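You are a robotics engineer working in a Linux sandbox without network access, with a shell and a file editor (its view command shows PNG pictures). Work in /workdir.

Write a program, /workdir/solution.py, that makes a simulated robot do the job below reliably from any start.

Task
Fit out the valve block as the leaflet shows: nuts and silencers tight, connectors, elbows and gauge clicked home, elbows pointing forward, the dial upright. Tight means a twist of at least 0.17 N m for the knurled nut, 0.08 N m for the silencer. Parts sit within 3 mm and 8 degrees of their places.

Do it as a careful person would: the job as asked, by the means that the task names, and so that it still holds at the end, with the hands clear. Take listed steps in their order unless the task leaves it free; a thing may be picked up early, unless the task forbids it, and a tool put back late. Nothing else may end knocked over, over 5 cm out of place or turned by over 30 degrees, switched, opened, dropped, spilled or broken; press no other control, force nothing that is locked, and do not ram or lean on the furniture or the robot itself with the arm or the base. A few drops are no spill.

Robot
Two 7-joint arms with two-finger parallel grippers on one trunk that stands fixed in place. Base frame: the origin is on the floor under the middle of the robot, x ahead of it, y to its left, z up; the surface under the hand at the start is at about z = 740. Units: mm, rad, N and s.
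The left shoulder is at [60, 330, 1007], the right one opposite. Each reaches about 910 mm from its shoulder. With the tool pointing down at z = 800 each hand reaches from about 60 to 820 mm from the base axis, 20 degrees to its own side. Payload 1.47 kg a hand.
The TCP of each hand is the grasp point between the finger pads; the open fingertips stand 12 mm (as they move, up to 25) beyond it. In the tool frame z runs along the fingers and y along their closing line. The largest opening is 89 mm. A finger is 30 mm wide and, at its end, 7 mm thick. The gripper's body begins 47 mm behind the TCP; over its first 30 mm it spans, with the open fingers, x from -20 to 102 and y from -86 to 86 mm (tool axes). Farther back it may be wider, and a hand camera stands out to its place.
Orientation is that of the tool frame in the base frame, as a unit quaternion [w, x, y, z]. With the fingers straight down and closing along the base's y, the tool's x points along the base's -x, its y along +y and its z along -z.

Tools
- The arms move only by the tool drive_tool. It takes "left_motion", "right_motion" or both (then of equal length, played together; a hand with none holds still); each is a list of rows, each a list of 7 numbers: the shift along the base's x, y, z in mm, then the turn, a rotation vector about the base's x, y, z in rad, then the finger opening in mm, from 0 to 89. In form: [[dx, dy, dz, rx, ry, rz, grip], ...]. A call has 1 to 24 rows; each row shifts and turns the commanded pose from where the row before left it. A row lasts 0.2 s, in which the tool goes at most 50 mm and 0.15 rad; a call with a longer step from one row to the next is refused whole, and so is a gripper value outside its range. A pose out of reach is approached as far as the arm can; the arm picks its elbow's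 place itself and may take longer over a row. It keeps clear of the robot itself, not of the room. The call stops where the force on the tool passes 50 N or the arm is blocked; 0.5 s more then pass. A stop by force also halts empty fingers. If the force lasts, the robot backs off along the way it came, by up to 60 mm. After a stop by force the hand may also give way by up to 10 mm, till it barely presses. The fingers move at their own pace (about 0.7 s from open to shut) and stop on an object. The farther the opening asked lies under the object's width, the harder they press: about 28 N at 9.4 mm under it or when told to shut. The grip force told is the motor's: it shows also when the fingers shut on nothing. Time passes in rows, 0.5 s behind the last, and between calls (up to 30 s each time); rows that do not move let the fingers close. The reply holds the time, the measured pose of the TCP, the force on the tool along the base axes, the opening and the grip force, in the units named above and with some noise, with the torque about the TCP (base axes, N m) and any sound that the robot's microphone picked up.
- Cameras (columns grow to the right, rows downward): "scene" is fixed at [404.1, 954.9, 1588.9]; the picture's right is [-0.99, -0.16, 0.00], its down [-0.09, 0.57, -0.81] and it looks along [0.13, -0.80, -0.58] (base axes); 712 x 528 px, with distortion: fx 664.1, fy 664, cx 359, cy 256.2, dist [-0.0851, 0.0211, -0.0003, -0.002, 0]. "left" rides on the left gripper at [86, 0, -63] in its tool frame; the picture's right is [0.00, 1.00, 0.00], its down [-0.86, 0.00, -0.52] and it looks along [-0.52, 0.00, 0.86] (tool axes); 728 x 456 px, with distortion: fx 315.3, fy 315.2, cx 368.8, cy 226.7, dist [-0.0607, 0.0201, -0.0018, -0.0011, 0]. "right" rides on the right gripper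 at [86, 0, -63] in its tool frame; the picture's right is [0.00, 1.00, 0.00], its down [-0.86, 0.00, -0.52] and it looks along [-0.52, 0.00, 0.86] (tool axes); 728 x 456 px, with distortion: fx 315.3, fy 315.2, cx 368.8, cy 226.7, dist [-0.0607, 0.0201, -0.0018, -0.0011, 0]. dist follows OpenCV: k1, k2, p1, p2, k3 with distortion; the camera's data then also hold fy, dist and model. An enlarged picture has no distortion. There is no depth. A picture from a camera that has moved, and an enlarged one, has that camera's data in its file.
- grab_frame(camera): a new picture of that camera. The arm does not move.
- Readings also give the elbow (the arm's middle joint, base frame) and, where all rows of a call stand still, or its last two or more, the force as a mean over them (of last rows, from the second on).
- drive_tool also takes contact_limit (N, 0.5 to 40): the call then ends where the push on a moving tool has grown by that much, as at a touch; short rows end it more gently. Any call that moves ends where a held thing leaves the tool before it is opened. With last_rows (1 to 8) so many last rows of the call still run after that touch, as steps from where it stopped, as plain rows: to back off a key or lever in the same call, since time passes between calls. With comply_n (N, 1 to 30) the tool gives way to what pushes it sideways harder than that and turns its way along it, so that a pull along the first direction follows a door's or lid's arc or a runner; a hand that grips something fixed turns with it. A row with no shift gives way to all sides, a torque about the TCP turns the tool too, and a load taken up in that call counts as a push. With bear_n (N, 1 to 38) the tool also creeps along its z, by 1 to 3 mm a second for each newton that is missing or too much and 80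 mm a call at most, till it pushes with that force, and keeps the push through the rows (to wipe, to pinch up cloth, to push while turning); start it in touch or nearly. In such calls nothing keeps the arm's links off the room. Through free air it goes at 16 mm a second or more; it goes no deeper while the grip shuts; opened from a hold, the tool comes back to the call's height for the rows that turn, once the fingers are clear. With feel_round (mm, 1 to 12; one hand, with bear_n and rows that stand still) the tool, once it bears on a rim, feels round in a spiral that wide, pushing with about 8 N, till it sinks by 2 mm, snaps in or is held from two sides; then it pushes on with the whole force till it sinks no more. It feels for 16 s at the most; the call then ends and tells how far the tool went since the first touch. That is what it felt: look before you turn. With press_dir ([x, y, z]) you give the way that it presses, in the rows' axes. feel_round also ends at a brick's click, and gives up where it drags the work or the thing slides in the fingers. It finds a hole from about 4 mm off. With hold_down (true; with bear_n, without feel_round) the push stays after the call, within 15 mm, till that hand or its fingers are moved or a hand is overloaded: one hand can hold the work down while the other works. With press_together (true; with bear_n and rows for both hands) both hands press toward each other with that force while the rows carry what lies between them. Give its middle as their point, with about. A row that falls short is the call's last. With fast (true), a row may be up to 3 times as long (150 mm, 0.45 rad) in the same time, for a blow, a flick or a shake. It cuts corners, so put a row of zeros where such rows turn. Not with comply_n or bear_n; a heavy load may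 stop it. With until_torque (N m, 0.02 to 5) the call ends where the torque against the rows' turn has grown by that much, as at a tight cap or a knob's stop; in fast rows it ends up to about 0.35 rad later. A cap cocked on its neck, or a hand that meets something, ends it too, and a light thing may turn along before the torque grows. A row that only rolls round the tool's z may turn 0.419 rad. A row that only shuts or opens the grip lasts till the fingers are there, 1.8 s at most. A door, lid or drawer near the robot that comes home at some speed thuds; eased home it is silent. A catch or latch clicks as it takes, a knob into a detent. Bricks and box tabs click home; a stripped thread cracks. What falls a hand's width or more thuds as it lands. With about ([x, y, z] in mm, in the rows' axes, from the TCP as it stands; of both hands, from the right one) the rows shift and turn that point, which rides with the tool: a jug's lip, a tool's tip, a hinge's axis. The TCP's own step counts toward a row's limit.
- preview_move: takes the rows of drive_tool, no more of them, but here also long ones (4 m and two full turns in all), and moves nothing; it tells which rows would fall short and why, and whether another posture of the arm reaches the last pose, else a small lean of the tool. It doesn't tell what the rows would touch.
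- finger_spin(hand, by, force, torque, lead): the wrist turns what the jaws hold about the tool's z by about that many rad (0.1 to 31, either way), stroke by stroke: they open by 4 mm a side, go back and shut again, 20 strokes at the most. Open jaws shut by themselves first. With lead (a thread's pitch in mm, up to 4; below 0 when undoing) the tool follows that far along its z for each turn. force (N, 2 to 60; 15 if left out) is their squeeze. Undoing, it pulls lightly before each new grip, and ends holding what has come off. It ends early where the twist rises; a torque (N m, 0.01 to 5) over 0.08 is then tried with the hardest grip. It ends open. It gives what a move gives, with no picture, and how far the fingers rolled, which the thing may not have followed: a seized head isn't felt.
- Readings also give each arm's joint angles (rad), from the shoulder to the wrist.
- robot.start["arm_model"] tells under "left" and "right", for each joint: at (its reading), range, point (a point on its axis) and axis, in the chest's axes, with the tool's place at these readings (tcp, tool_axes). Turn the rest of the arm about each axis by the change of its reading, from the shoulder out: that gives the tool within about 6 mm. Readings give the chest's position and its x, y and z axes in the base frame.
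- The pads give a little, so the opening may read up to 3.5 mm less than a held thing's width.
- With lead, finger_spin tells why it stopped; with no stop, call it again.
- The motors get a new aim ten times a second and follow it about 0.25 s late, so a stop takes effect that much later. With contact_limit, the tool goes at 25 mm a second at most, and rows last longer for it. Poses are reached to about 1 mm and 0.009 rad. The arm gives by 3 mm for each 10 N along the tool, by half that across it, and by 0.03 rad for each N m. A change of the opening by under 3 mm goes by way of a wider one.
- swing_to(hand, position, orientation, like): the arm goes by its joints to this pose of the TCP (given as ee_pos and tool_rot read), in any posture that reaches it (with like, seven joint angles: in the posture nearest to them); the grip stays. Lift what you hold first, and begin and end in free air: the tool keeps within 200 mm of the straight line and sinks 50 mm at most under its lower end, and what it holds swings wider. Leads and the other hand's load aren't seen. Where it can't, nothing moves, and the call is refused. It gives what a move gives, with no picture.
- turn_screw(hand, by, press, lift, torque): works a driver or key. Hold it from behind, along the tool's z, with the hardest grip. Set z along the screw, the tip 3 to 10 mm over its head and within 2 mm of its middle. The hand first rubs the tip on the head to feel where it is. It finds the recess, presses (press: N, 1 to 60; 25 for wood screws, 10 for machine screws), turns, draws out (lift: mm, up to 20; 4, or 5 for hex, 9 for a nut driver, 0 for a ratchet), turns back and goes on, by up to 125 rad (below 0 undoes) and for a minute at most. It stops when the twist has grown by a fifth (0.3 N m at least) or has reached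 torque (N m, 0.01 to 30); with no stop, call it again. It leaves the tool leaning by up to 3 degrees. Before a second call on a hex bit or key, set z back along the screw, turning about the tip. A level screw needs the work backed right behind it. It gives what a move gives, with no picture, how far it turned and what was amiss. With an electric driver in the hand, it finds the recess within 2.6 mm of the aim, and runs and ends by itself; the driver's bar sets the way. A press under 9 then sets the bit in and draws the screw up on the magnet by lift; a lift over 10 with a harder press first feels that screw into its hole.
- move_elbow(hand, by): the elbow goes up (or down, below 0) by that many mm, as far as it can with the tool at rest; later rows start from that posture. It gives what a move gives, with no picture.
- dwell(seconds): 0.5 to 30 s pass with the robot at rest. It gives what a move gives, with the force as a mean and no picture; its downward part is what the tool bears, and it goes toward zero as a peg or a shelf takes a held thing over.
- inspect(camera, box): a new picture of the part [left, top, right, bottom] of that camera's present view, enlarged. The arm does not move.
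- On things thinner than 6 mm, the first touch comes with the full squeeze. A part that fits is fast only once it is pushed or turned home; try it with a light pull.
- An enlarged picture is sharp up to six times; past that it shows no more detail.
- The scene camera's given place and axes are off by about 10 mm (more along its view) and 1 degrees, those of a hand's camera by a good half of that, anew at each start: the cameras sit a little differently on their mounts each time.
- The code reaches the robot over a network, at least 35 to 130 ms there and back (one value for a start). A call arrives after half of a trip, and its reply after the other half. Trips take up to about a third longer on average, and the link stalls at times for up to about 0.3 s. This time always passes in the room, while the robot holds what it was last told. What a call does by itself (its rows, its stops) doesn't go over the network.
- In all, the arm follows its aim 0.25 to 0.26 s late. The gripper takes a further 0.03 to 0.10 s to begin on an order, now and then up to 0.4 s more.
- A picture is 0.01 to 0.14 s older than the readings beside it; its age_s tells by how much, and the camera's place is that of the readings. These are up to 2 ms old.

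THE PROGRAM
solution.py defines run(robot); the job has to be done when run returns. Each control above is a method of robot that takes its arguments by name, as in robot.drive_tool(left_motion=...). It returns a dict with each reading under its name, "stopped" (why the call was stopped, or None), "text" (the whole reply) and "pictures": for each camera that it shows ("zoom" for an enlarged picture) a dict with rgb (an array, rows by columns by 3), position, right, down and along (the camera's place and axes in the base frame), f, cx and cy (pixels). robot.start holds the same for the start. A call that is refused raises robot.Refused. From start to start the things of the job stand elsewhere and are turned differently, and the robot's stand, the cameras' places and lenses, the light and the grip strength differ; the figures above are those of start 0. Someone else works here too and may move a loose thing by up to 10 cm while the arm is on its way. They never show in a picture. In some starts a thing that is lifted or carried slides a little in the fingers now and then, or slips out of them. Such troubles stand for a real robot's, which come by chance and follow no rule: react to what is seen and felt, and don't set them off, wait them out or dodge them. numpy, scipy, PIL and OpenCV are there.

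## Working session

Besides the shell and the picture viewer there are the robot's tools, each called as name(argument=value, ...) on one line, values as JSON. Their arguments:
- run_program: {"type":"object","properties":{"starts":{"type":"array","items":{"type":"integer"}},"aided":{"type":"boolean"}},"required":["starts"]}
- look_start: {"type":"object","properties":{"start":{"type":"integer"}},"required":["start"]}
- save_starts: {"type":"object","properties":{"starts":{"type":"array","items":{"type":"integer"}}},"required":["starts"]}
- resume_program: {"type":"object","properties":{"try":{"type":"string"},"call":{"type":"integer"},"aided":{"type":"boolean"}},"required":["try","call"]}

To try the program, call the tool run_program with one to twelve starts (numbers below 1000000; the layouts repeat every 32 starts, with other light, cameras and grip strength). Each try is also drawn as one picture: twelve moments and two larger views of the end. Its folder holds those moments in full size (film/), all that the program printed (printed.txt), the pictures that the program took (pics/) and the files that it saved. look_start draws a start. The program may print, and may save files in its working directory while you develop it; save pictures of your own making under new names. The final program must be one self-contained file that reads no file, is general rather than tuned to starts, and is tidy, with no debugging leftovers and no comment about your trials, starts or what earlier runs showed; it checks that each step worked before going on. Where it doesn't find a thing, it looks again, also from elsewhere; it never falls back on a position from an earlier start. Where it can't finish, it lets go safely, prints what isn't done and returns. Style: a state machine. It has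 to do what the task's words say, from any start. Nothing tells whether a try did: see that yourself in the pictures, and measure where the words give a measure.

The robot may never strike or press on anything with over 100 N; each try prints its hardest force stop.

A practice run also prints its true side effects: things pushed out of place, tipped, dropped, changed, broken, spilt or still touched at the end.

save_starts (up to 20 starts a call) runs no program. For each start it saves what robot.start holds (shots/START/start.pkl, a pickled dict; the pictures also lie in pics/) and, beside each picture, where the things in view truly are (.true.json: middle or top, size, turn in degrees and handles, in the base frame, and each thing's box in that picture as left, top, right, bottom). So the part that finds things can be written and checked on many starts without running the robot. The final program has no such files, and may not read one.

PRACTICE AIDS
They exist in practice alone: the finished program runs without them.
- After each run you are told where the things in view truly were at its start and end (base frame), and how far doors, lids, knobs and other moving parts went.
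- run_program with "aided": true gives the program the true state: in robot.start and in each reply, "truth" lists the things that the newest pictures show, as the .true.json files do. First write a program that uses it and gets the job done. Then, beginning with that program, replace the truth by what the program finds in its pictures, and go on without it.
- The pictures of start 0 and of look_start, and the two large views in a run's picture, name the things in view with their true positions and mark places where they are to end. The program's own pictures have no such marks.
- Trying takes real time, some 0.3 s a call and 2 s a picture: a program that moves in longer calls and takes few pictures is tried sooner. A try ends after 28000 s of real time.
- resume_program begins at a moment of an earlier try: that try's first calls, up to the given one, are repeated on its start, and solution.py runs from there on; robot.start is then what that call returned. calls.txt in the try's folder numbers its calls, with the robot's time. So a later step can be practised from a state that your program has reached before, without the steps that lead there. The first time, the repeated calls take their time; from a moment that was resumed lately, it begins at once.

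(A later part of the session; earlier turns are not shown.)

```bash
cd /workdir && cat src/m_pilot.py src/o_scout.py; cat tmp/ed.py; awk 'length>120 {print FILENAME": "FNR": "length}' src/[a-w]_*.py
```

```text
# ---------------------------------------------------------------------------- getting around

TRAVEL_Z = BENCH_Z + 165
SWIVELS = (0.0, 0.35, -0.35, 0.7)
HAND_BALLS = np.array([(0, 0, -20, 65), (0, 0, -120, 60), (85, 0, -80, 35)])


def viewing_poses(target, distances):
    """Poses of the tool, from all sides, at which its camera has a point in view."""
    poses = []
    for yaw, lean in itertools.product(np.arange(12) * math.pi / 6 - 0.15, (0, 0.27, 0.54)):
        tool = turn(yaw * Z) @ turn(lean * Y) @ DOWN
        camera = tool @ CAMERA_IN_TOOL
        for below, distance in itertools.product((-0.25, 0, 0.25), distances):
            line = camera[:3, :3] @ (0, math.sin(below), math.cos(below))
            poses.append(shift(*(target - distance * line - camera[:3, 3])) @ tool)
    return np.array(poses)


def leant(arm, pose, angle):
    """A pose of the tool, with the wrist leant toward the shoulder."""
    return nudge(pose, np.r_[0, 0, 0, angle * unit(np.cross(Z, arm.chain.shoulder - pose[:3, 3]))], pose[:3, 3])


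def robot_balls(arm, joints):
    """Centres and radii of balls that cover an arm and its hand, for many postures."""
    centres = np.hstack([arm.chain.balls(joints), spread_out(arm.chain.tool_poses(joints), HAND_BALLS[:, :3])])
    return centres, np.concatenate([ARM_BALLS[:, 4], HAND_BALLS[:, 3]])


class Pilot:
    """Takes the arms from place to place without touching anything. One works while the other is parked."""

    def __init__(self, robot, world):
        self.world = world
        self.arms = [Arm(robot, "right"), Arm(robot, "left")]

    def other(self, arm):
        return self.arms[arm is self.arms[0]]

    @staticmethod
    def parking_pose(arm):
        return shift(*(arm.chain.shoulder + (210, 20 + 50 * arm.side, 75))) @ turn(0.8 * arm.side * Z) @ DOWN

    def parked(self):
        return {arm: arm.chain.solve(self.parking_pose(arm)[None])[0] for arm in self.arms}

    def arm_room(self, arm, joints):
        """How far the arm stays from the wall, the leaflet, what is on the bench, its camera and the parked arm."""
        centres, radii = robot_balls(arm, joints)
        links, sizes = centres[:, :-3], radii[:-3]
        room = np.minimum(distance_to(self.world.tall(), links), links[..., 2] + 8 - self.world.overview().at(links, 48))
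        own = norm(links[:, :12] - centres[:, -1:]) - sizes[:12] - radii[-1]
        others, other_sizes = robot_balls(self.other(arm), self.parked[self.other(arm)])
        apart = norm(np.float32(centres[:, 8:, None]) - np.float32(others)) - radii[8:, None] - other_sizes - 10
        return np.min([(room - sizes).min(1), own.min(1), apart.min((1, 2))], 0)

    def postures(self, arm, poses):
        """Postures for poses of the tool, and which of them the arm can take clear of the room."""
        joints, found = np.zeros((len(poses), 7)), np.zeros(len(poses), bool)
        open_cases = np.flatnonzero(norm(poses[:, :3, 3] - 290 * poses[:, :3, 2] - arm.chain.shoulder) < 760)
        for swivel in SWIVELS:
            if len(open_cases):
                joints[open_cases], reached = arm.chain.solve(poses[open_cases], swivel)
                found[open_cases] = reached & (self.arm_room(arm, joints[open_cases]) > 14)
                open_cases = open_cases[reached & ~found[open_cases]]
        return joints, found

    def free_air(self, poses, opening, load=None):
        """How much room the hand and the points of its load have to spare, at each of some poses."""
        points = hand_points(round(opening))
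        points = spread_out(poses, points if load is None else np.vstack([points, load]))
        return np.minimum(points[..., 2] - self.world.overview().at(points, 12) - 12,
                          distance_to(self.world.tall(), points) - 6).min(1)

    def way_is_free(self, arm, start, end, load):
        """Whether a move by the joints has room to spare, or at least loses none that it began with."""
        joints = np.linspace(start, end, int(np.abs(end - start).max() / 0.04) + 3)
        room = np.minimum(self.arm_room(arm, joints) - 8, self.free_air(arm.chain.tool_poses(joints), arm.opening, load))
        return room[1:].min() > min(0, room[0] - 1) and room[-1] > 0

    def within_reach(self, arm, pose):
        """A pose, leant as little as the length of the arm needs."""
        poses = np.array([leant(arm, pose, lean) for lean in (0, 0.012, 0.025, 0.05)])
        return poses[self.postures(arm, poses)[1].argmax()]

    def above(self, arm, pose, heights, load=None):
        """A pose in free air over another, as (pose, joints), or None. It leans where the arm is too short."""
        off_wall = unit(pose[:3, 3] * (-1, -1, 0))
        poses = np.array([shift(*(height * Z + away * off_wall)) @ leant(arm, pose, lean)
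                          for lean in (0, 0.06, 0.13, 0.22, 0.33) for height in heights for away in (0, 10)])
        poses = poses[self.free_air(poses, arm.opening, load) > 2]
        joints, found = self.postures(arm, poses)
        return (poses[found][0], joints[found][0]) if found.any() else None

    def route(self, arm, pose, joints, load):
        """The stops of a free way to a pose, or None."""
        hubs = np.array([shift(*(arm.chain.shoulder + (x, y * arm.side, z))) @ turn(1.57 * arm.side * k * Z) @ DOWN
                         for x, y, z in ((330, -10, 10), (340, -100, -30)) for k in (1, 2, 3)])
        up, down = (self.above(arm, end, [max(TRAVEL_Z - end[2, 3], 40)], load) for end in (arm.pose, pose))
        higher = raised(arm.pose, 60)
        (same_posture,), (reached,) = arm.chain.solve(higher[None], start=arm.joints)
        stops = [stop for stop in ((arm.pose, arm.joints), reached and (higher, same_posture), up,
                                   *zip(hubs, self.postures(arm, hubs)[0]), down, (pose, joints)) if stop]
        ways = {0: []}
        for _ in range(4):
            for start, end in itertools.product(list(ways), range(len(stops) - 1, 0, -1)):
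                if end not in ways and self.way_is_free(arm, stops[start][1], stops[end][1], load):
                    ways[end] = ways[start] + [stops[end]]
                    if end == len(stops) - 1:
                        return ways[end]
        return None

    def travel(self, arm, pose, load=None):
        """Brings the tool from free air to a pose in free air."""
        self.park(self.other(arm))
        self.follow_route(arm, pose, load)

    def follow_route(self, arm, pose, load=None):
        joints, found = self.postures(arm, pose[None])
        stops = self.route(arm, pose, joints[0], load) if found[0] else None
        if stops is None:
            raise Setback(f"no free way for the {arm.hand} arm")
        for stop in stops:
            arm.swing(*stop)

    def come_over(self, arm, pose, load=None):
        """Brings the tool to the lowest place in free air over a pose."""
        stop = self.above(arm, pose, np.arange(20, 200, 12), load)
        if not stop:
            raise Setback(f"the {arm.hand} arm has no room there")
        self.travel(arm, stop[0], load)

    def lift(self, arm, load=None):
        """Goes straight up from among the things."""
        rise = self.world.headroom(arm.pose, arm.opening, load)
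        if rise and arm.drive(raised(arm.aim, rise), 6, contact_limit=15) and arm.opening > 2.5:
            raise Setback(f"the {arm.hand} hand is caught")

    def leave(self, arm, load=None):
        """Goes up from among the things, and on into free air."""
        if self.free_air(arm.pose[None], arm.opening, load)[0] < 0:
            self.lift(arm, load)
            stop = self.above(arm, arm.pose, np.arange(5, 200, 12), load)
            if stop:
                self.go_straight(arm, stop[0])

    def get_free(self, arm):
        """Leaves the things, and feels its way on, up and toward the block, while no free way is known."""
        self.leave(arm)
        for _ in range(3):
            if not self.route(arm, self.parking_pose(arm), self.parked[arm][0], None):
                arm.drive(shift(*(40 * Z - 20 * unit(arm.pose[:3, 3] * (1, 1, 0)))) @ arm.pose, 5, contact_limit=8)

    def low_ways(self, arm, pose, ends, load):
        """Ways to a pose that keep close over the things, those first from which a load would fall least."""
        relief, opening, middle = self.world.relief(), round(arm.opening), load.mean(0)
        points = np.vstack([load, pad_points(opening)[::2], body_points(opening)])
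        start, end = apply(arm.aim, middle), apply(pose, middle)
        length = norm((end - start)[:2])
        shares = np.linspace(0, 1, int(max(length / 10, np.abs(ends[1] - ends[0]).max() / 0.08)) + 2)[:, None]
        ways = []
        for (begin, finish), bulge in itertools.product(((0, 1), (0.35, 1), (0, 0.65)), (0, 0.15, -0.15, 0.35, -0.35, None)):
            poses = arm.chain.tool_poses(ends[0] + (ends[1] - ends[0]) * np.clip((shares - begin) / (finish - begin), 0, 1))
            track = (poses[:, :3, 3] + poses[:, :3, :3] @ middle if bulge is None else
                     start + shares * (end - start) + np.sin(math.pi * shares) * bulge * np.cross(Z, end - start))
            poses[:, :3, 3] = track * (1, 1, 0) - poses[:, :3, :3] @ middle
            places = spread_out(poses, points)
            needed = (relief.at(places, 7.5) - places[..., 2]).max(1) + 10
            heights = (needed - np.maximum(np.abs(shares - shares.T) - shares[1], 0) * (length + 50)).max(1)
            poses[:, 2, 3] += heights
            falls = heights + places[:, :len(load), 2].min(1) - BENCH_Z
            near_edge = np.clip((-180 - track[:, 0]) / 30, 0, 9)
            if falls.max() < 200:
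                risk = ((falls + 15) * (1 + near_edge)).mean() * (norm(np.diff(track[:, :2], axis=0)).sum() + 20)
                ways.append((risk * (1 + 0.03 * (begin - finish)), poses))
        return [poses for _, poses in sorted(ways, key=lambda way: way[0])]

    def low_way(self, arm, pose, load):
        """The best of the low ways that the arm can follow smoothly, or None."""
        ends, found = self.postures(arm, np.array([arm.aim, pose]))
        for poses in self.low_ways(arm, pose, ends, load) if found.all() else ():
            joints, fine = self.postures(arm, poses[::2])
            if fine.all() and np.abs(np.diff([ends[0], *joints, ends[1]], axis=0)).max() < 1.0:
                return [*poses, raised(pose, max(poses[-1, 2, 3] - pose[2, 3], 0))]
        return None

    def carry(self, arm, pose, load):
        """Takes a load to over a pose, slowly and low over the bench where the arm has room for that."""
        poses = self.low_way(arm, pose, load)
        if not poses:
            self.leave(arm, load)
            self.come_over(arm, pose, load)
        elif stopped := arm.drive(poses, 16):
            raise Setback(f"the {arm.hand} arm was {stopped}")

    def park(self, arm):
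        if norm((arm.aim - self.parking_pose(arm))[:3, 3]) > 10:
            self.follow_route(arm, self.parking_pose(arm))

    def go_straight(self, arm, pose):
        """A short move. It is made by the joints, which is more exact, where the hand then keeps to the straight line."""
        for (joints,), (found,) in (self.postures(arm, pose[None]), arm.chain.solve(pose[None], start=arm.joints)):
            start, middle, end = spread_out(arm.chain.tool_poses(np.linspace(arm.joints, joints, 3)), HAND_BALLS[::2, :3])
            if found and norm(middle - (start + end) / 2).max() < 2.5 and np.abs(joints - arm.joints).max() < 1:
                arm.swing(pose, joints)
                return
        if stopped := arm.drive(pose, 5, contact_limit=10):
            raise Setback(f"the {arm.hand} arm was {stopped}")

    def glide(self, arm, pose, within=9.0):
        """A short move, repeated until the tool stands within a tolerance."""
        self.go_straight(arm, pose)
        for share in (0.0, 0.7, 0.7):
            if norm((arm.pose - pose)[:2, 3]) > within:
                self.go_straight(arm, shift(*share * (arm.aim - arm.pose)[:3, 3]) @ pose)
        if norm((arm.pose - pose)[:3, 3]) > 6:
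            arm.aim = arm.pose
            raise Setback(f"the {arm.hand} arm does not reach")
        arm.aim = pose

    def look(self, arm, target, span, distances, cost):
        """A picture of a point from the reachable place that costs least. None if there is none."""
        if arm.grip < WIDEST:
            arm.set_grip(WIDEST)
        poses = viewing_poses(target, distances)
        poses = poses[np.argsort(cost(poses @ CAMERA_IN_TOOL))[:150]]
        poses = poses[self.free_air(poses, arm.opening) > 2]
        joints, found = self.postures(arm, poses)
        costs = cost(poses @ CAMERA_IN_TOOL) + 0.1 * norm(joints - arm.joints)
        for k in sorted(np.flatnonzero(found), key=costs.__getitem__)[:3]:
            try:
                self.travel(arm, poses[k])
            except Setback:
                continue
            return arm.picture(target, span)
        return None


# ------------------------------------------------------------------------------ looking about

def off_axis(cameras, point):
    return norm(np.cross(cameras[:, :3, 2], unit(point - cameras[:, :3, 3])))


def facing(point, side):
    """A cost for cameras that favours a straight look at a point from one side."""
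    return lambda cameras: 3 * norm(unit(cameras[:, :3, 3] - point) - side) + 2 * off_axis(cameras, point)


class Scout:
    """Finds out with the hand cameras where everything is."""

    def __init__(self, world, pilot):
        self.world, self.pilot = world, pilot

    def nearest_first(self, point):
        return self.pilot.arms[::-1] if point[1] > 170 else self.pilot.arms

    def view_by_either(self, point, span, distances, cost):
        return next(filter(None, (self.pilot.look(arm, point, span, distances, cost) for arm in self.nearest_first(point))), None)

    def top_view(self, arm, point, span=330, distance=300):
        return self.pilot.look(arm, np.array(point, float), span, (distance, distance + 40),
                               lambda cameras: facing(point, Z)(cameras) + np.abs(cameras[:, 0, 0]))

    def slant_view(self, arm, yaw, lean):
        """The block and the rack, seen with the tool turned and leant by about so much."""
        point = np.array([-65.0, 20 + 40 * arm.side, 0])
        wanted = turn(arm.side * yaw * Z) @ turn(lean * Y) @ DOWN @ CAMERA_IN_TOOL
        return self.pilot.look(arm, point, 280, (260,), lambda cameras: (
            3 * norm(turn_of(cameras @ inverse(wanted))) + 2 * off_axis(cameras, point)))

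    def close_views(self, point, count, span=110):
        """Near views of a point from different sides, past what stands round it."""
        relief, views = self.world.relief(), []

        def cost(cameras):
            lines = unit(cameras[:, :3, 3] - point)
            blocked = ~relief.clears(point + lines[:, None] * np.arange(35, 110, 8)[:, None], 7.5, 0)
            alike = sum(np.abs(lines[:, :2] @ unit(view.eye - point)[:2]) for view in views)
            return (2 * off_axis(cameras, point) + 4 * np.abs(lines[:, 2] - 0.85) + 2 * blocked + 4 * alike
                    + 0.004 * norm(cameras[:, :3, 3] - point) + CHANCE.uniform(0, 0.1, len(cameras)))

        for _ in range(count):
            views += filter(None, [self.view_by_either(point, span, (180, 220, 270), cost)])
        return views

    def sweep(self, arm, jitter=0.0):
        """Views from above of the arm's half of the bench."""
        rows = (100, 300) if arm.side > 0 else (-100, -290)
        spots = [(x, y, BENCH_Z) for k, y in enumerate(rows) for x in (-170, -30, 110)[::1 - 2 * k]]
        views = [self.top_view(arm, spot + CHANCE.uniform(-jitter, jitter, 3) * (1, 1, 0)) for spot in spots]
        return list(filter(None, views))

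    def find_block(self):
        """Puts the block's frame roughly in place."""
        arms = self.pilot.arms
        views = itertools.chain((arm.first_picture() for arm in arms),
                                (self.top_view(arm, (-60, y, 0), 500, 380) for arm in arms for y in (0, 120, -120)))
        fit = next(filter(None, (view and sight_fixture(view, 200) for view in views)), None)
        if not fit:
            raise Setback("the valve block is not in sight")
        base = inverse(shift(*fit.pose[:2, 3]) @ turn(heading(fit.pose[:3, 0]) * Z)) @ arms[0].base
        for arm in arms:
            arm.set_stand(base, arm.mount)

    def survey(self):
        """Calibrates the cameras on the block, and finds the leaflet, the trays and the parts."""
        self.find_block()
        slant, steep, sightings = [], [], []
        for arm in self.pilot.arms:
            for count, (yaw, lean) in enumerate(((0, 0.04), (1.57, 0.54), (3.14, 0.24), (4.6, 0.24), (0.8, 0.3), (2.3, 0.3))):
                if count < 4 or sum(view.arm is arm for view, _ in sightings) < 3:
                    view = self.slant_view(arm, yaw, lean)
                    slant += filter(None, [view])
                    sightings += self.sightings([view])
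            if not any(view.arm is arm for view, _ in sightings):
                raise Setback(f"the {arm.hand} camera does not see the valve block")
            steep += self.sweep(arm)
        calibrate(sightings + self.sightings(steep), self.pilot.arms)
        for arm in self.pilot.arms:
            arm.tint = camera_tint([view for view in slant + steep if view.arm is arm])
        for view in slant + steep:
            view.settle()
        self.world.lay_out(steep)
        self.world.update(slant + steep, np.zeros(3), 600)

    @staticmethod
    def sightings(views):
        fits = [(view, sight_fixture(view, 30)) for view in views if view]
        return [(view, fit) for view, fit in fits if fit]

    def read_leaflet(self):
        """The elbows' colours, from left to right."""
        if self.world.leaflet is None:
            raise Setback("the leaflet is not in sight")
        point = apply(self.world.leaflet, ELBOWS_ON_PAGE.mean(0))
        for yaw in (0, 0.5, -0.5):
            side = apply(turn((yaw + CHANCE.uniform(-0.2, 0.2)) * Z), (-0.62, 0, 0.78))
            view = self.view_by_either(point, 160, (260, 320), facing(point, side))
            colours = view and read_elbow_colours(view, self.world.leaflet)
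            if colours:
                return colours
        raise Setback("the leaflet cannot be read")

    def searching_views(self, kind, places):
        """Ever other views in which a part may show, each with the middle and the radius of what they cover."""
        for place in places:
            place = np.array([*place[:2], BENCH_Z])
            views = filter(None, (self.top_view(arm, place) for arm in self.nearest_first(place)))
            yield list(itertools.islice(views, 1)), place, 220
        yield [view for arm in self.pilot.arms for view in self.sweep(arm, 45)], np.zeros(3), 600
        for place in self.world.doubts.get(kind, []):
            yield self.close_views(place, 2, 130), place, 70

    def search(self, kind, places):
        """Looks for a part of a kind: round some places, all over the bench, then from close by where in doubt."""
        known = len(self.world.loose(kind))
        for views, centre, radius in self.searching_views(kind, places):
            if views:
                self.world.update(views, centre, radius)
            if len(self.world.loose(kind)) > known:
                return


def sub(f,*pairs):
    f='/workdir/'+f; s=open(f).read()
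    for a,b in pairs:
        assert a in s,(f,a)
        s=s.replace(a,b)
    open(f,'w').write(s)
def cut(f,a,b,new):
    f='/workdir/'+f; s=open(f).read(); i=s.index(a); j=len(s) if b is None else s.index(b,i)
    open(f,'w').write(s[:i]+new+s[j:])

def rep(f,a,b): sub('src/'+f+'.py',(a,b))
src/c_models.py: 64: 121
src/f_colour.py: 123: 126
src/g_edges.py: 131: 122
src/h_layout.py: 11: 124
src/k_arm.py: 23: 123
src/l_find.py: 89: 122
src/l_find.py: 148: 121
src/l_world.py: 35: 121
src/m_pilot.py: 53: 121
src/m_pilot.py: 80: 121
src/m_pilot.py: 164: 125
src/m_pilot.py: 165: 124
src/m_pilot.py: 203: 122
src/m_pilot.py: 205: 122
src/n_plan.py: 4: 121
src/n_plan.py: 22: 125
src/n_plan.py: 140: 124
src/n_plan.py: 166: 122
src/n_plan.py: 175: 121
src/n_plan.py: 205: 126
src/n_plan.py: 225: 123
src/n_plan.py: 230: 121
src/n_plan.py: 237: 122
src/n_plan.py: 257: 126
src/n_plan.py: 272: 126
src/n_plan.py: 304: 125
src/o_scout.py: 22: 130
src/o_scout.py: 74: 126
src/p_job.py: 127: 121
src/p_job.py: 220: 125
```

```bash
cd /workdir && cat src/n_plan.py; sed -n 60,66p src/c_models.py; sed -n 126,136p src/g_edges.py; sed -n 86,92p src/l_find.py; sed -n 145,151p src/l_find.py; sed -n 32,38p src/l_world.py
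```

```text
# ---------------------------------------------------------------------------- planning a move

TILTS = np.radians(np.arange(-165, 181, 15))
GAPS = ((6.0, 4.5, 0.0), (4.0, 3.0, 0.25), (2.5, 1.5, 0.7))     # of each pad from the part and from others, and the cost
FIRST_TURN = 2.5        # by which a thread is started, before the part is let go
STEEPEST = math.radians(62)
NUT_DROP = 12           # a nut is too low for leaning fingers to set it right down, so it may fall by this much
STAGING_SPOTS = ([(RACK_X, y, RACK_TOP) for y in (22, -22, 67, -67, 112, -117)]
                 + [(-88, y, BENCH_Z) for y in (0, 60, -60, 120, -120)])


class Grips:
    """All ways to grip a kind of part: the tool's poses in the part's frame, and the pads' distances."""

    def __init__(self, kind):
        rows = []
        for rank, hold in enumerate(kind.holds):
            pads = pad_points(hold.width + 1.5)
            for tilt, depth, side in itertools.product(TILTS, hold.depths, (0, 5, -5, 10, -10)):
                in_pad = turn(tilt * Y) @ shift(side, 0, depth - fingertip(hold.width))
                tools = shift(*hold.middle) @ np.array(hold.turns) @ in_pad
                free = distance_to([(kind.shape, HERE)], spread_out(tools[:1 if len(tools) > 12 else None], pads)).min(1) > 0
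                cost = 0.003 * side ** 2 + 0.07 * (hold.depths[0] - depth) + 0.1 * rank * (1 + rank)
                rows += [(tool, hold.width, cost) for tool in tools[np.resize(free, len(tools))]]
        self.tools, self.widths, self.costs = map(np.array, zip(*rows))
        self.axial = (self.tools[:, 2, 2] < -0.999) & (self.widths >= min(14, kind.holds[0].width))


grips_of = functools.lru_cache(None)(Grips)


@dataclass
class Move:
    """A plan to take a part and set it down."""
    part: Part
    arm: Arm
    grip: int               # its place in the kind's Grips
    tool: np.ndarray        # the tool's pose in the part's frame
    width: float            # between the pads
    gaps: tuple             # of each pad from the part, before taking it and after letting it go
    goal: np.ndarray        # the part's pose in the end
    purpose: str            # "fit", "hole", "ground", "push" or "drag"
    entry: float            # how far over its goal the part may first touch


def lean_of(tools):
    return np.arccos(np.clip(-tools[..., 2, 2], -1, 1))


def lean_costs(tools, askew_limit=0.42):
    """What it costs that tools are not upright; infinite where they cannot come straight down round a part."""
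    lean, askew = lean_of(tools), np.abs(tools[..., 2, 1])
    return np.where((lean < STEEPEST) & (askew < askew_limit), lean + lean ** 4 + 4 * askew ** 2 + askew, np.inf)


def posture_costs(joints):
    """What it costs that the wrist is nearly straight or at its last turn, or that the arm is nearly stretched."""
    return 1.0 * (joints[:, 5] < 0.3) + 0.3 * (np.abs(joints[:, 6]) > 2.7) + 0.5 * np.maximum(1.1 - joints[:, 3], 0)


def finger_gaps(tools, widths, relief, own=None):
    """For poses of the tool: the row of GAPS with which the hand has room to open, or -1. own: the part's relief."""
    rows = np.full(len(tools), -1)
    for width in np.unique(widths):
        left = np.flatnonzero(widths == width)
        left = left[relief.clears(spread_out(tools[left], pad_points(width)), 1.5, 1.0)]
        for row, (gap, margin, _) in enumerate(GAPS):
            pads = spread_out(tools[left], pad_points(width + 2 * gap))
            free = relief.clears(pads, margin, 1.0)
            if own:
                free &= own.clears(pads, 1.0, 0.5)
            free[free] = relief.clears(spread_out(tools[left[free]], body_points(width + 2 * gap)), 7.5, 5)
            rows[left[free]], left = row, left[~free]
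    return rows


def spun(pose, yaws):
    """A pose, turned by each of some angles about the upright line through its origin."""
    return [nudge(pose, np.r_[0, 0, 0, yaw * Z], pose[:3, 3]) for yaw in yaws]


class Planner:
    """Chooses the arm, the grip and the place for the next move of a part."""

    def __init__(self, world, pilot):
        self.world, self.pilot = world, pilot

    def reaches(self, arm, tools, hover):
        """At which poses the arm can work, and stand some way above."""
        joints, found = self.pilot.postures(arm, tools)
        if found.any():
            upper, fine = self.pilot.postures(arm, raised(tools[found], hover))
            found[found] = fine & (np.abs(upper - joints[found]).max(1) < 0.6)
        return joints, found

    def picks(self, part, allowed, relief):
        """The ways to take a part with some of its grips, as rows of arm, grip, row of GAPS, cost and joints."""
        grips = grips_of(part.kind)
        costs = grips.costs + lean_costs(part.pose @ grips.tools)
        chosen = np.flatnonzero(allowed & np.isfinite(costs))
        own = Relief([part.item], part.heart, 70, 1.0, -999)
        gaps = finger_gaps(part.pose @ grips.tools[chosen], grips.widths[chosen], relief, own)
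        chosen, gaps = chosen[gaps >= 0], gaps[gaps >= 0]
        costs = costs[chosen] + np.array(GAPS)[gaps, 2]
        leans = np.round(lean_of(part.pose @ grips.tools[chosen]) / math.radians(15))
        rows = []
        for (index, arm), lean in itertools.product(enumerate(self.pilot.arms), np.unique(leans)):
            order, enough = np.argsort(costs), len(rows) + 130
            for batch in np.array_split(order[leans[order] == lean], (leans == lean).sum() // 200 + 1):
                joints, found = self.reaches(arm, part.pose @ grips.tools[chosen[batch]], 42)
                effort = 0.02 * norm(joints - arm.joints) + posture_costs(joints)
                rows += np.column_stack([np.full(len(batch), index), chosen[batch], gaps[batch],
                                         costs[batch] + effort, joints])[found].tolist()
                if len(rows) > enough:
                    break
        return np.reshape(rows, (-1, 11))

    def moves(self, part, picks, goals, goal_costs, entry, purpose, relief, askew_limit=0.1, roll=0.0, floors=-999):
        """Pairings of a pick with a goal that the hand has room and reach for: the cheapest, then ever others.

        roll: how far the wrist is to turn on at the goal. floors: the ground's height at the goals.
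        """
        grips, goals = grips_of(part.kind), np.reshape(goals, (-1, 4, 4))
        arms, chosen, gaps = picks[:, :3].astype(int).T
        tools = np.float32(goals) @ np.float32(grips.tools[chosen, None])
        shorts = np.maximum(floors + 1.3 - lowest_corner(tools, grips.widths[chosen, None]), 0)
        tools[..., 2, 3] += shorts
        costs = picks[:, 3:4] + goal_costs + lean_costs(tools, askew_limit)
        costs += np.where(shorts <= (NUT_DROP if part.kind.shape is NUT else 0.5), 0.15 * shorts, np.inf)
        order = np.argsort(costs, None)[:min(np.isfinite(costs).sum(), 6000)]
        used = np.zeros(len(goals), bool)
        for batch in np.array_split(order, len(order) // 300 + 1):
            pick, goal = np.unravel_index(batch[~used[batch % max(len(goals), 1)]], costs.shape)
            rows = finger_gaps(tools[pick, goal], grips.widths[chosen[pick]], relief)
            totals = np.where(rows < 0, np.inf, costs[pick, goal] + 0.5 * np.array(GAPS)[rows, 2])
            for index, arm in enumerate(self.pilot.arms):
                mine = np.flatnonzero((arms[pick] == index) & (rows >= 0))
                joints, found = self.reaches(arm, np.float64(tools[pick[mine], goal[mine]]), entry + 18)
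                found &= joints[:, 6] * arm.chain.roll_sense + roll < arm.chain.limits[6, 1] - 0.1 * roll
                totals[mine] += np.where(found, 0.06 * norm(joints - picks[pick[mine], 4:]) + posture_costs(joints), np.inf)
            for best in np.argsort(totals)[:np.isfinite(totals).sum()]:
                if not used[goal[best]]:
                    grip, pose = chosen[pick[best]], raised(goals[goal[best]], shorts[pick[best], goal[best]])
                    yield Move(part, self.pilot.arms[arms[pick[best]]], grip, grips.tools[grip], grips.widths[grip],
                               (GAPS[gaps[pick[best]]][0], GAPS[rows[best]][0]), pose, purpose, entry)
                    used |= (norm((goals - pose)[:, :3, 3]) < 35) & (goals[:, :3, 2] @ pose[:3, 2] > 0.7)

    def to_seat(self, part, seat, relief):
        """A move straight to the seat, with the fingers along the part's axis. A slight lean lengthens the reach."""
        kind = part.kind
        picks = self.picks(part, grips_of(kind).axial, relief)
        on_rack = part.pose[2, 2] > 0.99 and part.pose[2, 3] > RACK_TOP - 2
        for lean in (0, 0.025, 0.05) if on_rack else (0,):
            goals = [nudge(goal, np.r_[0, 0, 0, 0, -lean, 0], goal[:3, 3] + seat.entry / 2 * Z)
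                     for goal in spun(seat.place, np.arange(0, 6.28, kind.period or math.pi / 12))]
            for move in self.moves(part, picks, goals, 0.0, seat.entry, "fit", relief,
                                   roll=FIRST_TURN * (seat.joint == "screw")):
                return move
        return None

    @staticmethod
    def free_spots(part, spots, relief):
        """Those of some spots that have room for a part, the roomiest first, with their costs."""
        free = []
        for rank, spot in enumerate(spots):
            rings = [rod(radius, 0, 0)[:24] + spot for radius in part.kind.shape.radius * np.array([0, 0.5, 1, 1.6, 2.2])]
            blocked = relief.at(np.array(rings), 7.5).max(1) > spot[2] + 1.5
            if not blocked[:3].any() and norm((part.heart - spot)[:2]) > 15:
                free.append((0.02 * rank + 0.3 * (spot[2] < RACK_TOP) + 0.2 * blocked.sum(), spot))
        return sorted(free)[:4]

    def into_holes(self, part, picks, relief):
        """Moves that stand a part with its stem in a hole of the rack. It may be let go a little short."""
        holes = [(RACK_X, y, RACK_TOP) for radius in part.kind.holes for y, bore in RACK_HOLES if bore == radius]
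        rows = [(goal, cost + 0.06 * short) for cost, spot in self.free_spots(part, holes, relief) for short in (0, 2, 4)
                for goal in spun(raised(shift(*spot), part.kind.proud + short), np.arange(12) * math.pi / 6)]
        return self.moves(part, picks, [row[0] for row in rows], np.array([row[1] for row in rows]),
                          part.kind.stem - part.kind.proud, "hole", relief)

    def onto_spots(self, part, picks, relief, rests, askew_limit=0.1):
        """Moves to a free spot, where the part is to stand or lie in one of some ways."""
        kind = part.kind
        rests = [shift(*(depth_below(kind, rest[None, :3, :3]) * Z - apply(rest, kind.heart))) @ rest for rest in rests]
        rows = [(pose @ rest, cost, spot[2]) for cost, spot in self.free_spots(part, STAGING_SPOTS, relief)
                for pose in spun(shift(*spot), np.arange(12) * math.pi / 6) for rest in rests]
        goals, costs, floors = (np.array([row[k] for row in rows]) for k in range(3))
        return self.moves(part, picks, goals, costs, 3.0, "ground", relief, askew_limit, floors=floors)

    def aside(self, part, picks, relief):
        """Moves to a free spot that do not tilt the part."""
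        return self.onto_spots(part, picks, relief, [frame(part.pose[:3, :3])], 0.45)

    def settled(self, move, pose):
        """Where the part of a move comes to rest, if it is let go at a pose."""
        kind = move.part.kind
        foot = pose[2, 3] - kind.proud if move.purpose == "hole" else apply(pose, kind.tips)[:, 2].min()
        return raised(pose, self.world.ground.at(apply(pose, kind.heart)[None])[0] - foot)

    def towards_seat(self, part, seat, relief, stops):
        """The first move of a way to the seat with so many stops at most: aside, lying down, then upright."""
        move = self.to_seat(part, seat, relief)
        if move or not stops:
            return move
        picks = self.picks(part, True, relief)
        upright = self.into_holes(part, picks, relief) if part.kind.holes else self.onto_spots(part, picks, relief, [UPRIGHT])
        lying = self.onto_spots(part, picks, relief, part.kind.sides)
        for left, moves in enumerate((upright, lying, self.aside(part, picks, relief))[:stops]):
            for move in itertools.islice(moves, 4):
                if self.towards_seat(Part(part.kind, self.settled(move, move.goal)), seat, relief, left):
                    return move
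        return None

    def make_room(self, part):
        """A move that takes away a loose neighbour which keeps the fingers from a part."""
        near = [other for other in self.world.loose() if other is not part
                and norm(other.heart - part.heart) < 15 + part.kind.shape.radius + other.kind.shape.radius]
        if near and len(self.picks(part, True, self.world.relief(without=[part, *near]))):
            for other in sorted(near, key=lambda other: norm(other.heart - part.heart)):
                relief = self.world.relief(without=[other])
                for move in self.aside(other, self.picks(other, True, relief), relief):
                    return move
        return None

    def sliding_ways(self, part, relief):
        """Straight ways on which a part can slide, as rows of shifts: those that end where it can be taken, and others."""
        points, ways = apply(part.pose, part.kind.points), []
        for angle, length in itertools.product(np.arange(24) * math.pi / 12, (20, 35, 55, 80)):
            track = np.linspace(0, length, length // 3)[:, None, None] * (math.cos(angle), math.sin(angle), 0)
            rubs = (relief.at(points + track) > points[:, 2] + 1.5).mean(1)
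            crowd = np.mean([relief.at(points + track[-1], margin) > points[:, 2].min() + 3 for margin in (7.5, 15, 22)])
            end = part.heart + track[-1]
            far = max(min(norm(end - arm.chain.shoulder)[0] for arm in self.pilot.arms) - 720, 0)
            if rubs.max() < rubs[0] + 0.015 and end[0, 0] > -230 and relief.at(end)[0] > points[:, 2].min() - 12:
                room = min(distance_to(self.world.tall(), end)[0], 70)
                ways.append((crowd + 0.002 * length + 0.008 * far - 0.015 * room, track))
        tracks = [track for _, track in sorted(ways, key=lambda way: way[0])[:24]]
        freed = [len(self.picks(Part(part.kind, shift(*track[-1, 0]) @ part.pose), True, relief)) > 5 for track in tracks]
        return [[track for track, free in zip(tracks, freed) if free == wanted] for wanted in (True, False)]

    @staticmethod
    def behind(part, way):
        """Poses of the tool with the shut fingertips low behind a part that is to go some way."""
        own, foot = Relief([part.item], part.heart, 90, 1.0, -999), apply(part.pose, part.kind.tips)[:, 2].min() + 2.5
        tools = np.array([shift(*part.heart) @ turn(heading(way) * Z) @ spin @ turn(lean * Y) @ shift(z=-fingertip(0))
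                          for lean in (0, 0.25, -0.25, 0.5, -0.5) for spin in ALL_ROUND[::6]])
        tools[:, 2, 3] -= spread_out(tools, pad_points(0))[..., 2].min(1)
        tools = np.vstack([raised(tools, height) for height in np.linspace(foot, min(part.heart[2], foot + 9), 3)])
        for _ in range(60):
            tools[~own.clears(spread_out(tools, pad_points(0)), 3.0, 0), :3, 3] -= unit(way)
        return tools

    @staticmethod
    def on_top(part, _):
        """Poses of the tool with the shut fingertips on a part."""
        points = apply(part.pose, part.kind.points)
        top = points[(points[:, 2] - 0.5 * norm((points - part.heart)[:, :2])).argmax(), 2]
        stances = [(0, 0), (0, 10), (0, -10)] + [(lean, 12 * np.sign(lean)) for lean in (0.12, -0.12, 0.25, -0.25, 0.5, -0.5)]
        tools = np.array([shift(*part.heart) @ spin @ turn(lean * Y) @ shift(ahead, side, -fingertip(0))
                          for lean, ahead in stances for side in (0, 4, -4) for spin in ALL_ROUND])
        tools[:, 2, 3] += top - spread_out(tools, pad_points(0))[..., 2].min(1)
        return tools

    def slides(self, part, relief):
        """Moves that push a part with the shut fingertips, or drag it under them."""
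        for tracks in self.sliding_ways(part, relief):
            for (purpose, stances), track in itertools.product((("push", self.behind), ("drag", self.on_top)), tracks):
                tools = stances(part, track[-1, 0])
                for step in track:
                    tools = tools[relief.clears(spread_out(tools, pad_points(0)) + step, 3.0, 1.5)
                                  & relief.clears(spread_out(tools, body_points(0)) + step, 7.5, 8)]
                for arm in self.pilot.arms if len(tools) else ():
                    (starts, fine), (ends, also) = (self.reaches(arm, shift(*step[0]) @ tools, 42) for step in track[[0, -1]])
                    fine &= also & (np.abs(ends - starts).max(1) < 0.6)
                    if fine.any():
                        yield Move(part, arm, 0, inverse(part.pose) @ tools[fine][0], 0, (0, 0),
                                   shift(*track[-1, 0]) @ part.pose, purpose, 0)
                        break

    def slide(self, part, relief, failures):
        """The best move that slides a part, and after each failure another."""
        moves = list(itertools.islice(self.slides(part, relief), 2 * failures + 1))
        return moves[2 * failures % len(moves)] if moves else None

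    def put_down(self, move):
        """Another goal for the part that was taken with a move: any free spot."""
        part, relief = move.part, self.world.relief()
        picks = np.array([[self.pilot.arms.index(move.arm), move.grip, 0, 0, *move.arm.joints]])
        rests = part.kind.sides if part.kind.holes else [UPRIGHT]
        return next(itertools.chain(self.onto_spots(part, picks, relief, rests), self.aside(part, picks, relief)), None)

    def soon_hemmed_in(self, parts, seats):
        """One of some parts, behind the block, that the fingers will hardly get at once the seats are filled."""
        fitted = [(seat.kind.shape, seat.pose) for seat in seats]
        return next((part for part in parts if part.heart[0] > 0 and distance_to(fitted, part.heart[None])[0] < 70
                     and len(self.picks(part, True, self.world.relief(without=[part]).plus(fitted))) < 6), None)

    def plan(self, part, seat, failures):
        """The next move that brings a part nearer to a seat, or else into the open. None if there is none.

        After failures to take the part, it is given more room.
        """
        relief = self.world.relief(without=[part])
        if part.kind is not seat.kind:
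            return next(self.aside(part, self.picks(part, True, relief), relief), None) or self.slide(part, relief, failures)
        if seat.has_entered(part.pose):
            return self.to_seat(part, seat, relief)
        move = None if failures % 3 == 2 else self.towards_seat(part, seat, relief, 3)
        return move or self.make_room(part) or self.slide(part, relief, failures)
def tray_shape(colour):
    rounded = np.vstack([rod(10, 0, TRAY_RIM, (x, y), 16) for x in (-110, 110) for y in (-57, 57)])
    solids = [Solid(rounded * (1, 1, TRAY_FLOOR / TRAY_RIM), colour)]
    for side in (-1, 1):
        solids += [Solid(rounded[side * rounded[:, 0] > 115], colour), Solid(rounded[side * rounded[:, 1] > 62], colour)]
    return Shape(solids)

    """The fixture's pose as one picture tells it, or None where too little of it shows."""
    matches = [match for height in (-10, 0, 10) for match in match_marks(view, height, extent)]
    fits = []
    for _, pose in sorted(matches, key=lambda match: -match[0])[:4]:
        if view.shows(view.project(apply(pose, FIXTURE_MARKS))).sum() >= 7:
            fits.append(fit_edges(FIXTURE, pose, [view], (5, 4, 3, 2, 1.2, 0.8, 0.6), [6, 6, 8, 0.015, 0.015, 0.02], 900))
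            if fits[-1].support > 0.85:
                break
    return max((fit for fit in fits if fit.support > 0.72), key=lambda fit: fit.support, default=None)


    @property
    def merit(self):
        usual = any(self.pose[2, :3] @ rest[2, :3] > 0.98 for rest in (UPRIGHT, *self.kind.rests))
        return 0.6 * self.agreement + self.support + (0.07 if self.kind.holes else 0.2) * self.level * (0.5 + 0.5 * usual)

    @property
    def likely(self):
        return fit_part(kind, guess, [view], reaches, root @ root.T, count, fingers, True)

    def step_of(found):
        return np.r_[(apply(found.pose, kind.shape.centre) - centre) @ axes, turn_of(found.pose @ inverse(taken)) @ axes]

    def merit(found):
        """Its support, less what speaks against any other slide than a short one downward."""
        fitted = [part.item for part in self.parts if part.seat]
        if self.overview_key != len(fitted):
            self.overview_key = len(fitted)
            self.overview_relief = Relief([(FIXTURE, HERE), (BYSTANDERS, HERE)] + fitted, (0, 0), 640, 6.0, BENCH_Z + 56)
        return self.overview_relief

    def lay_out(self, views):
```

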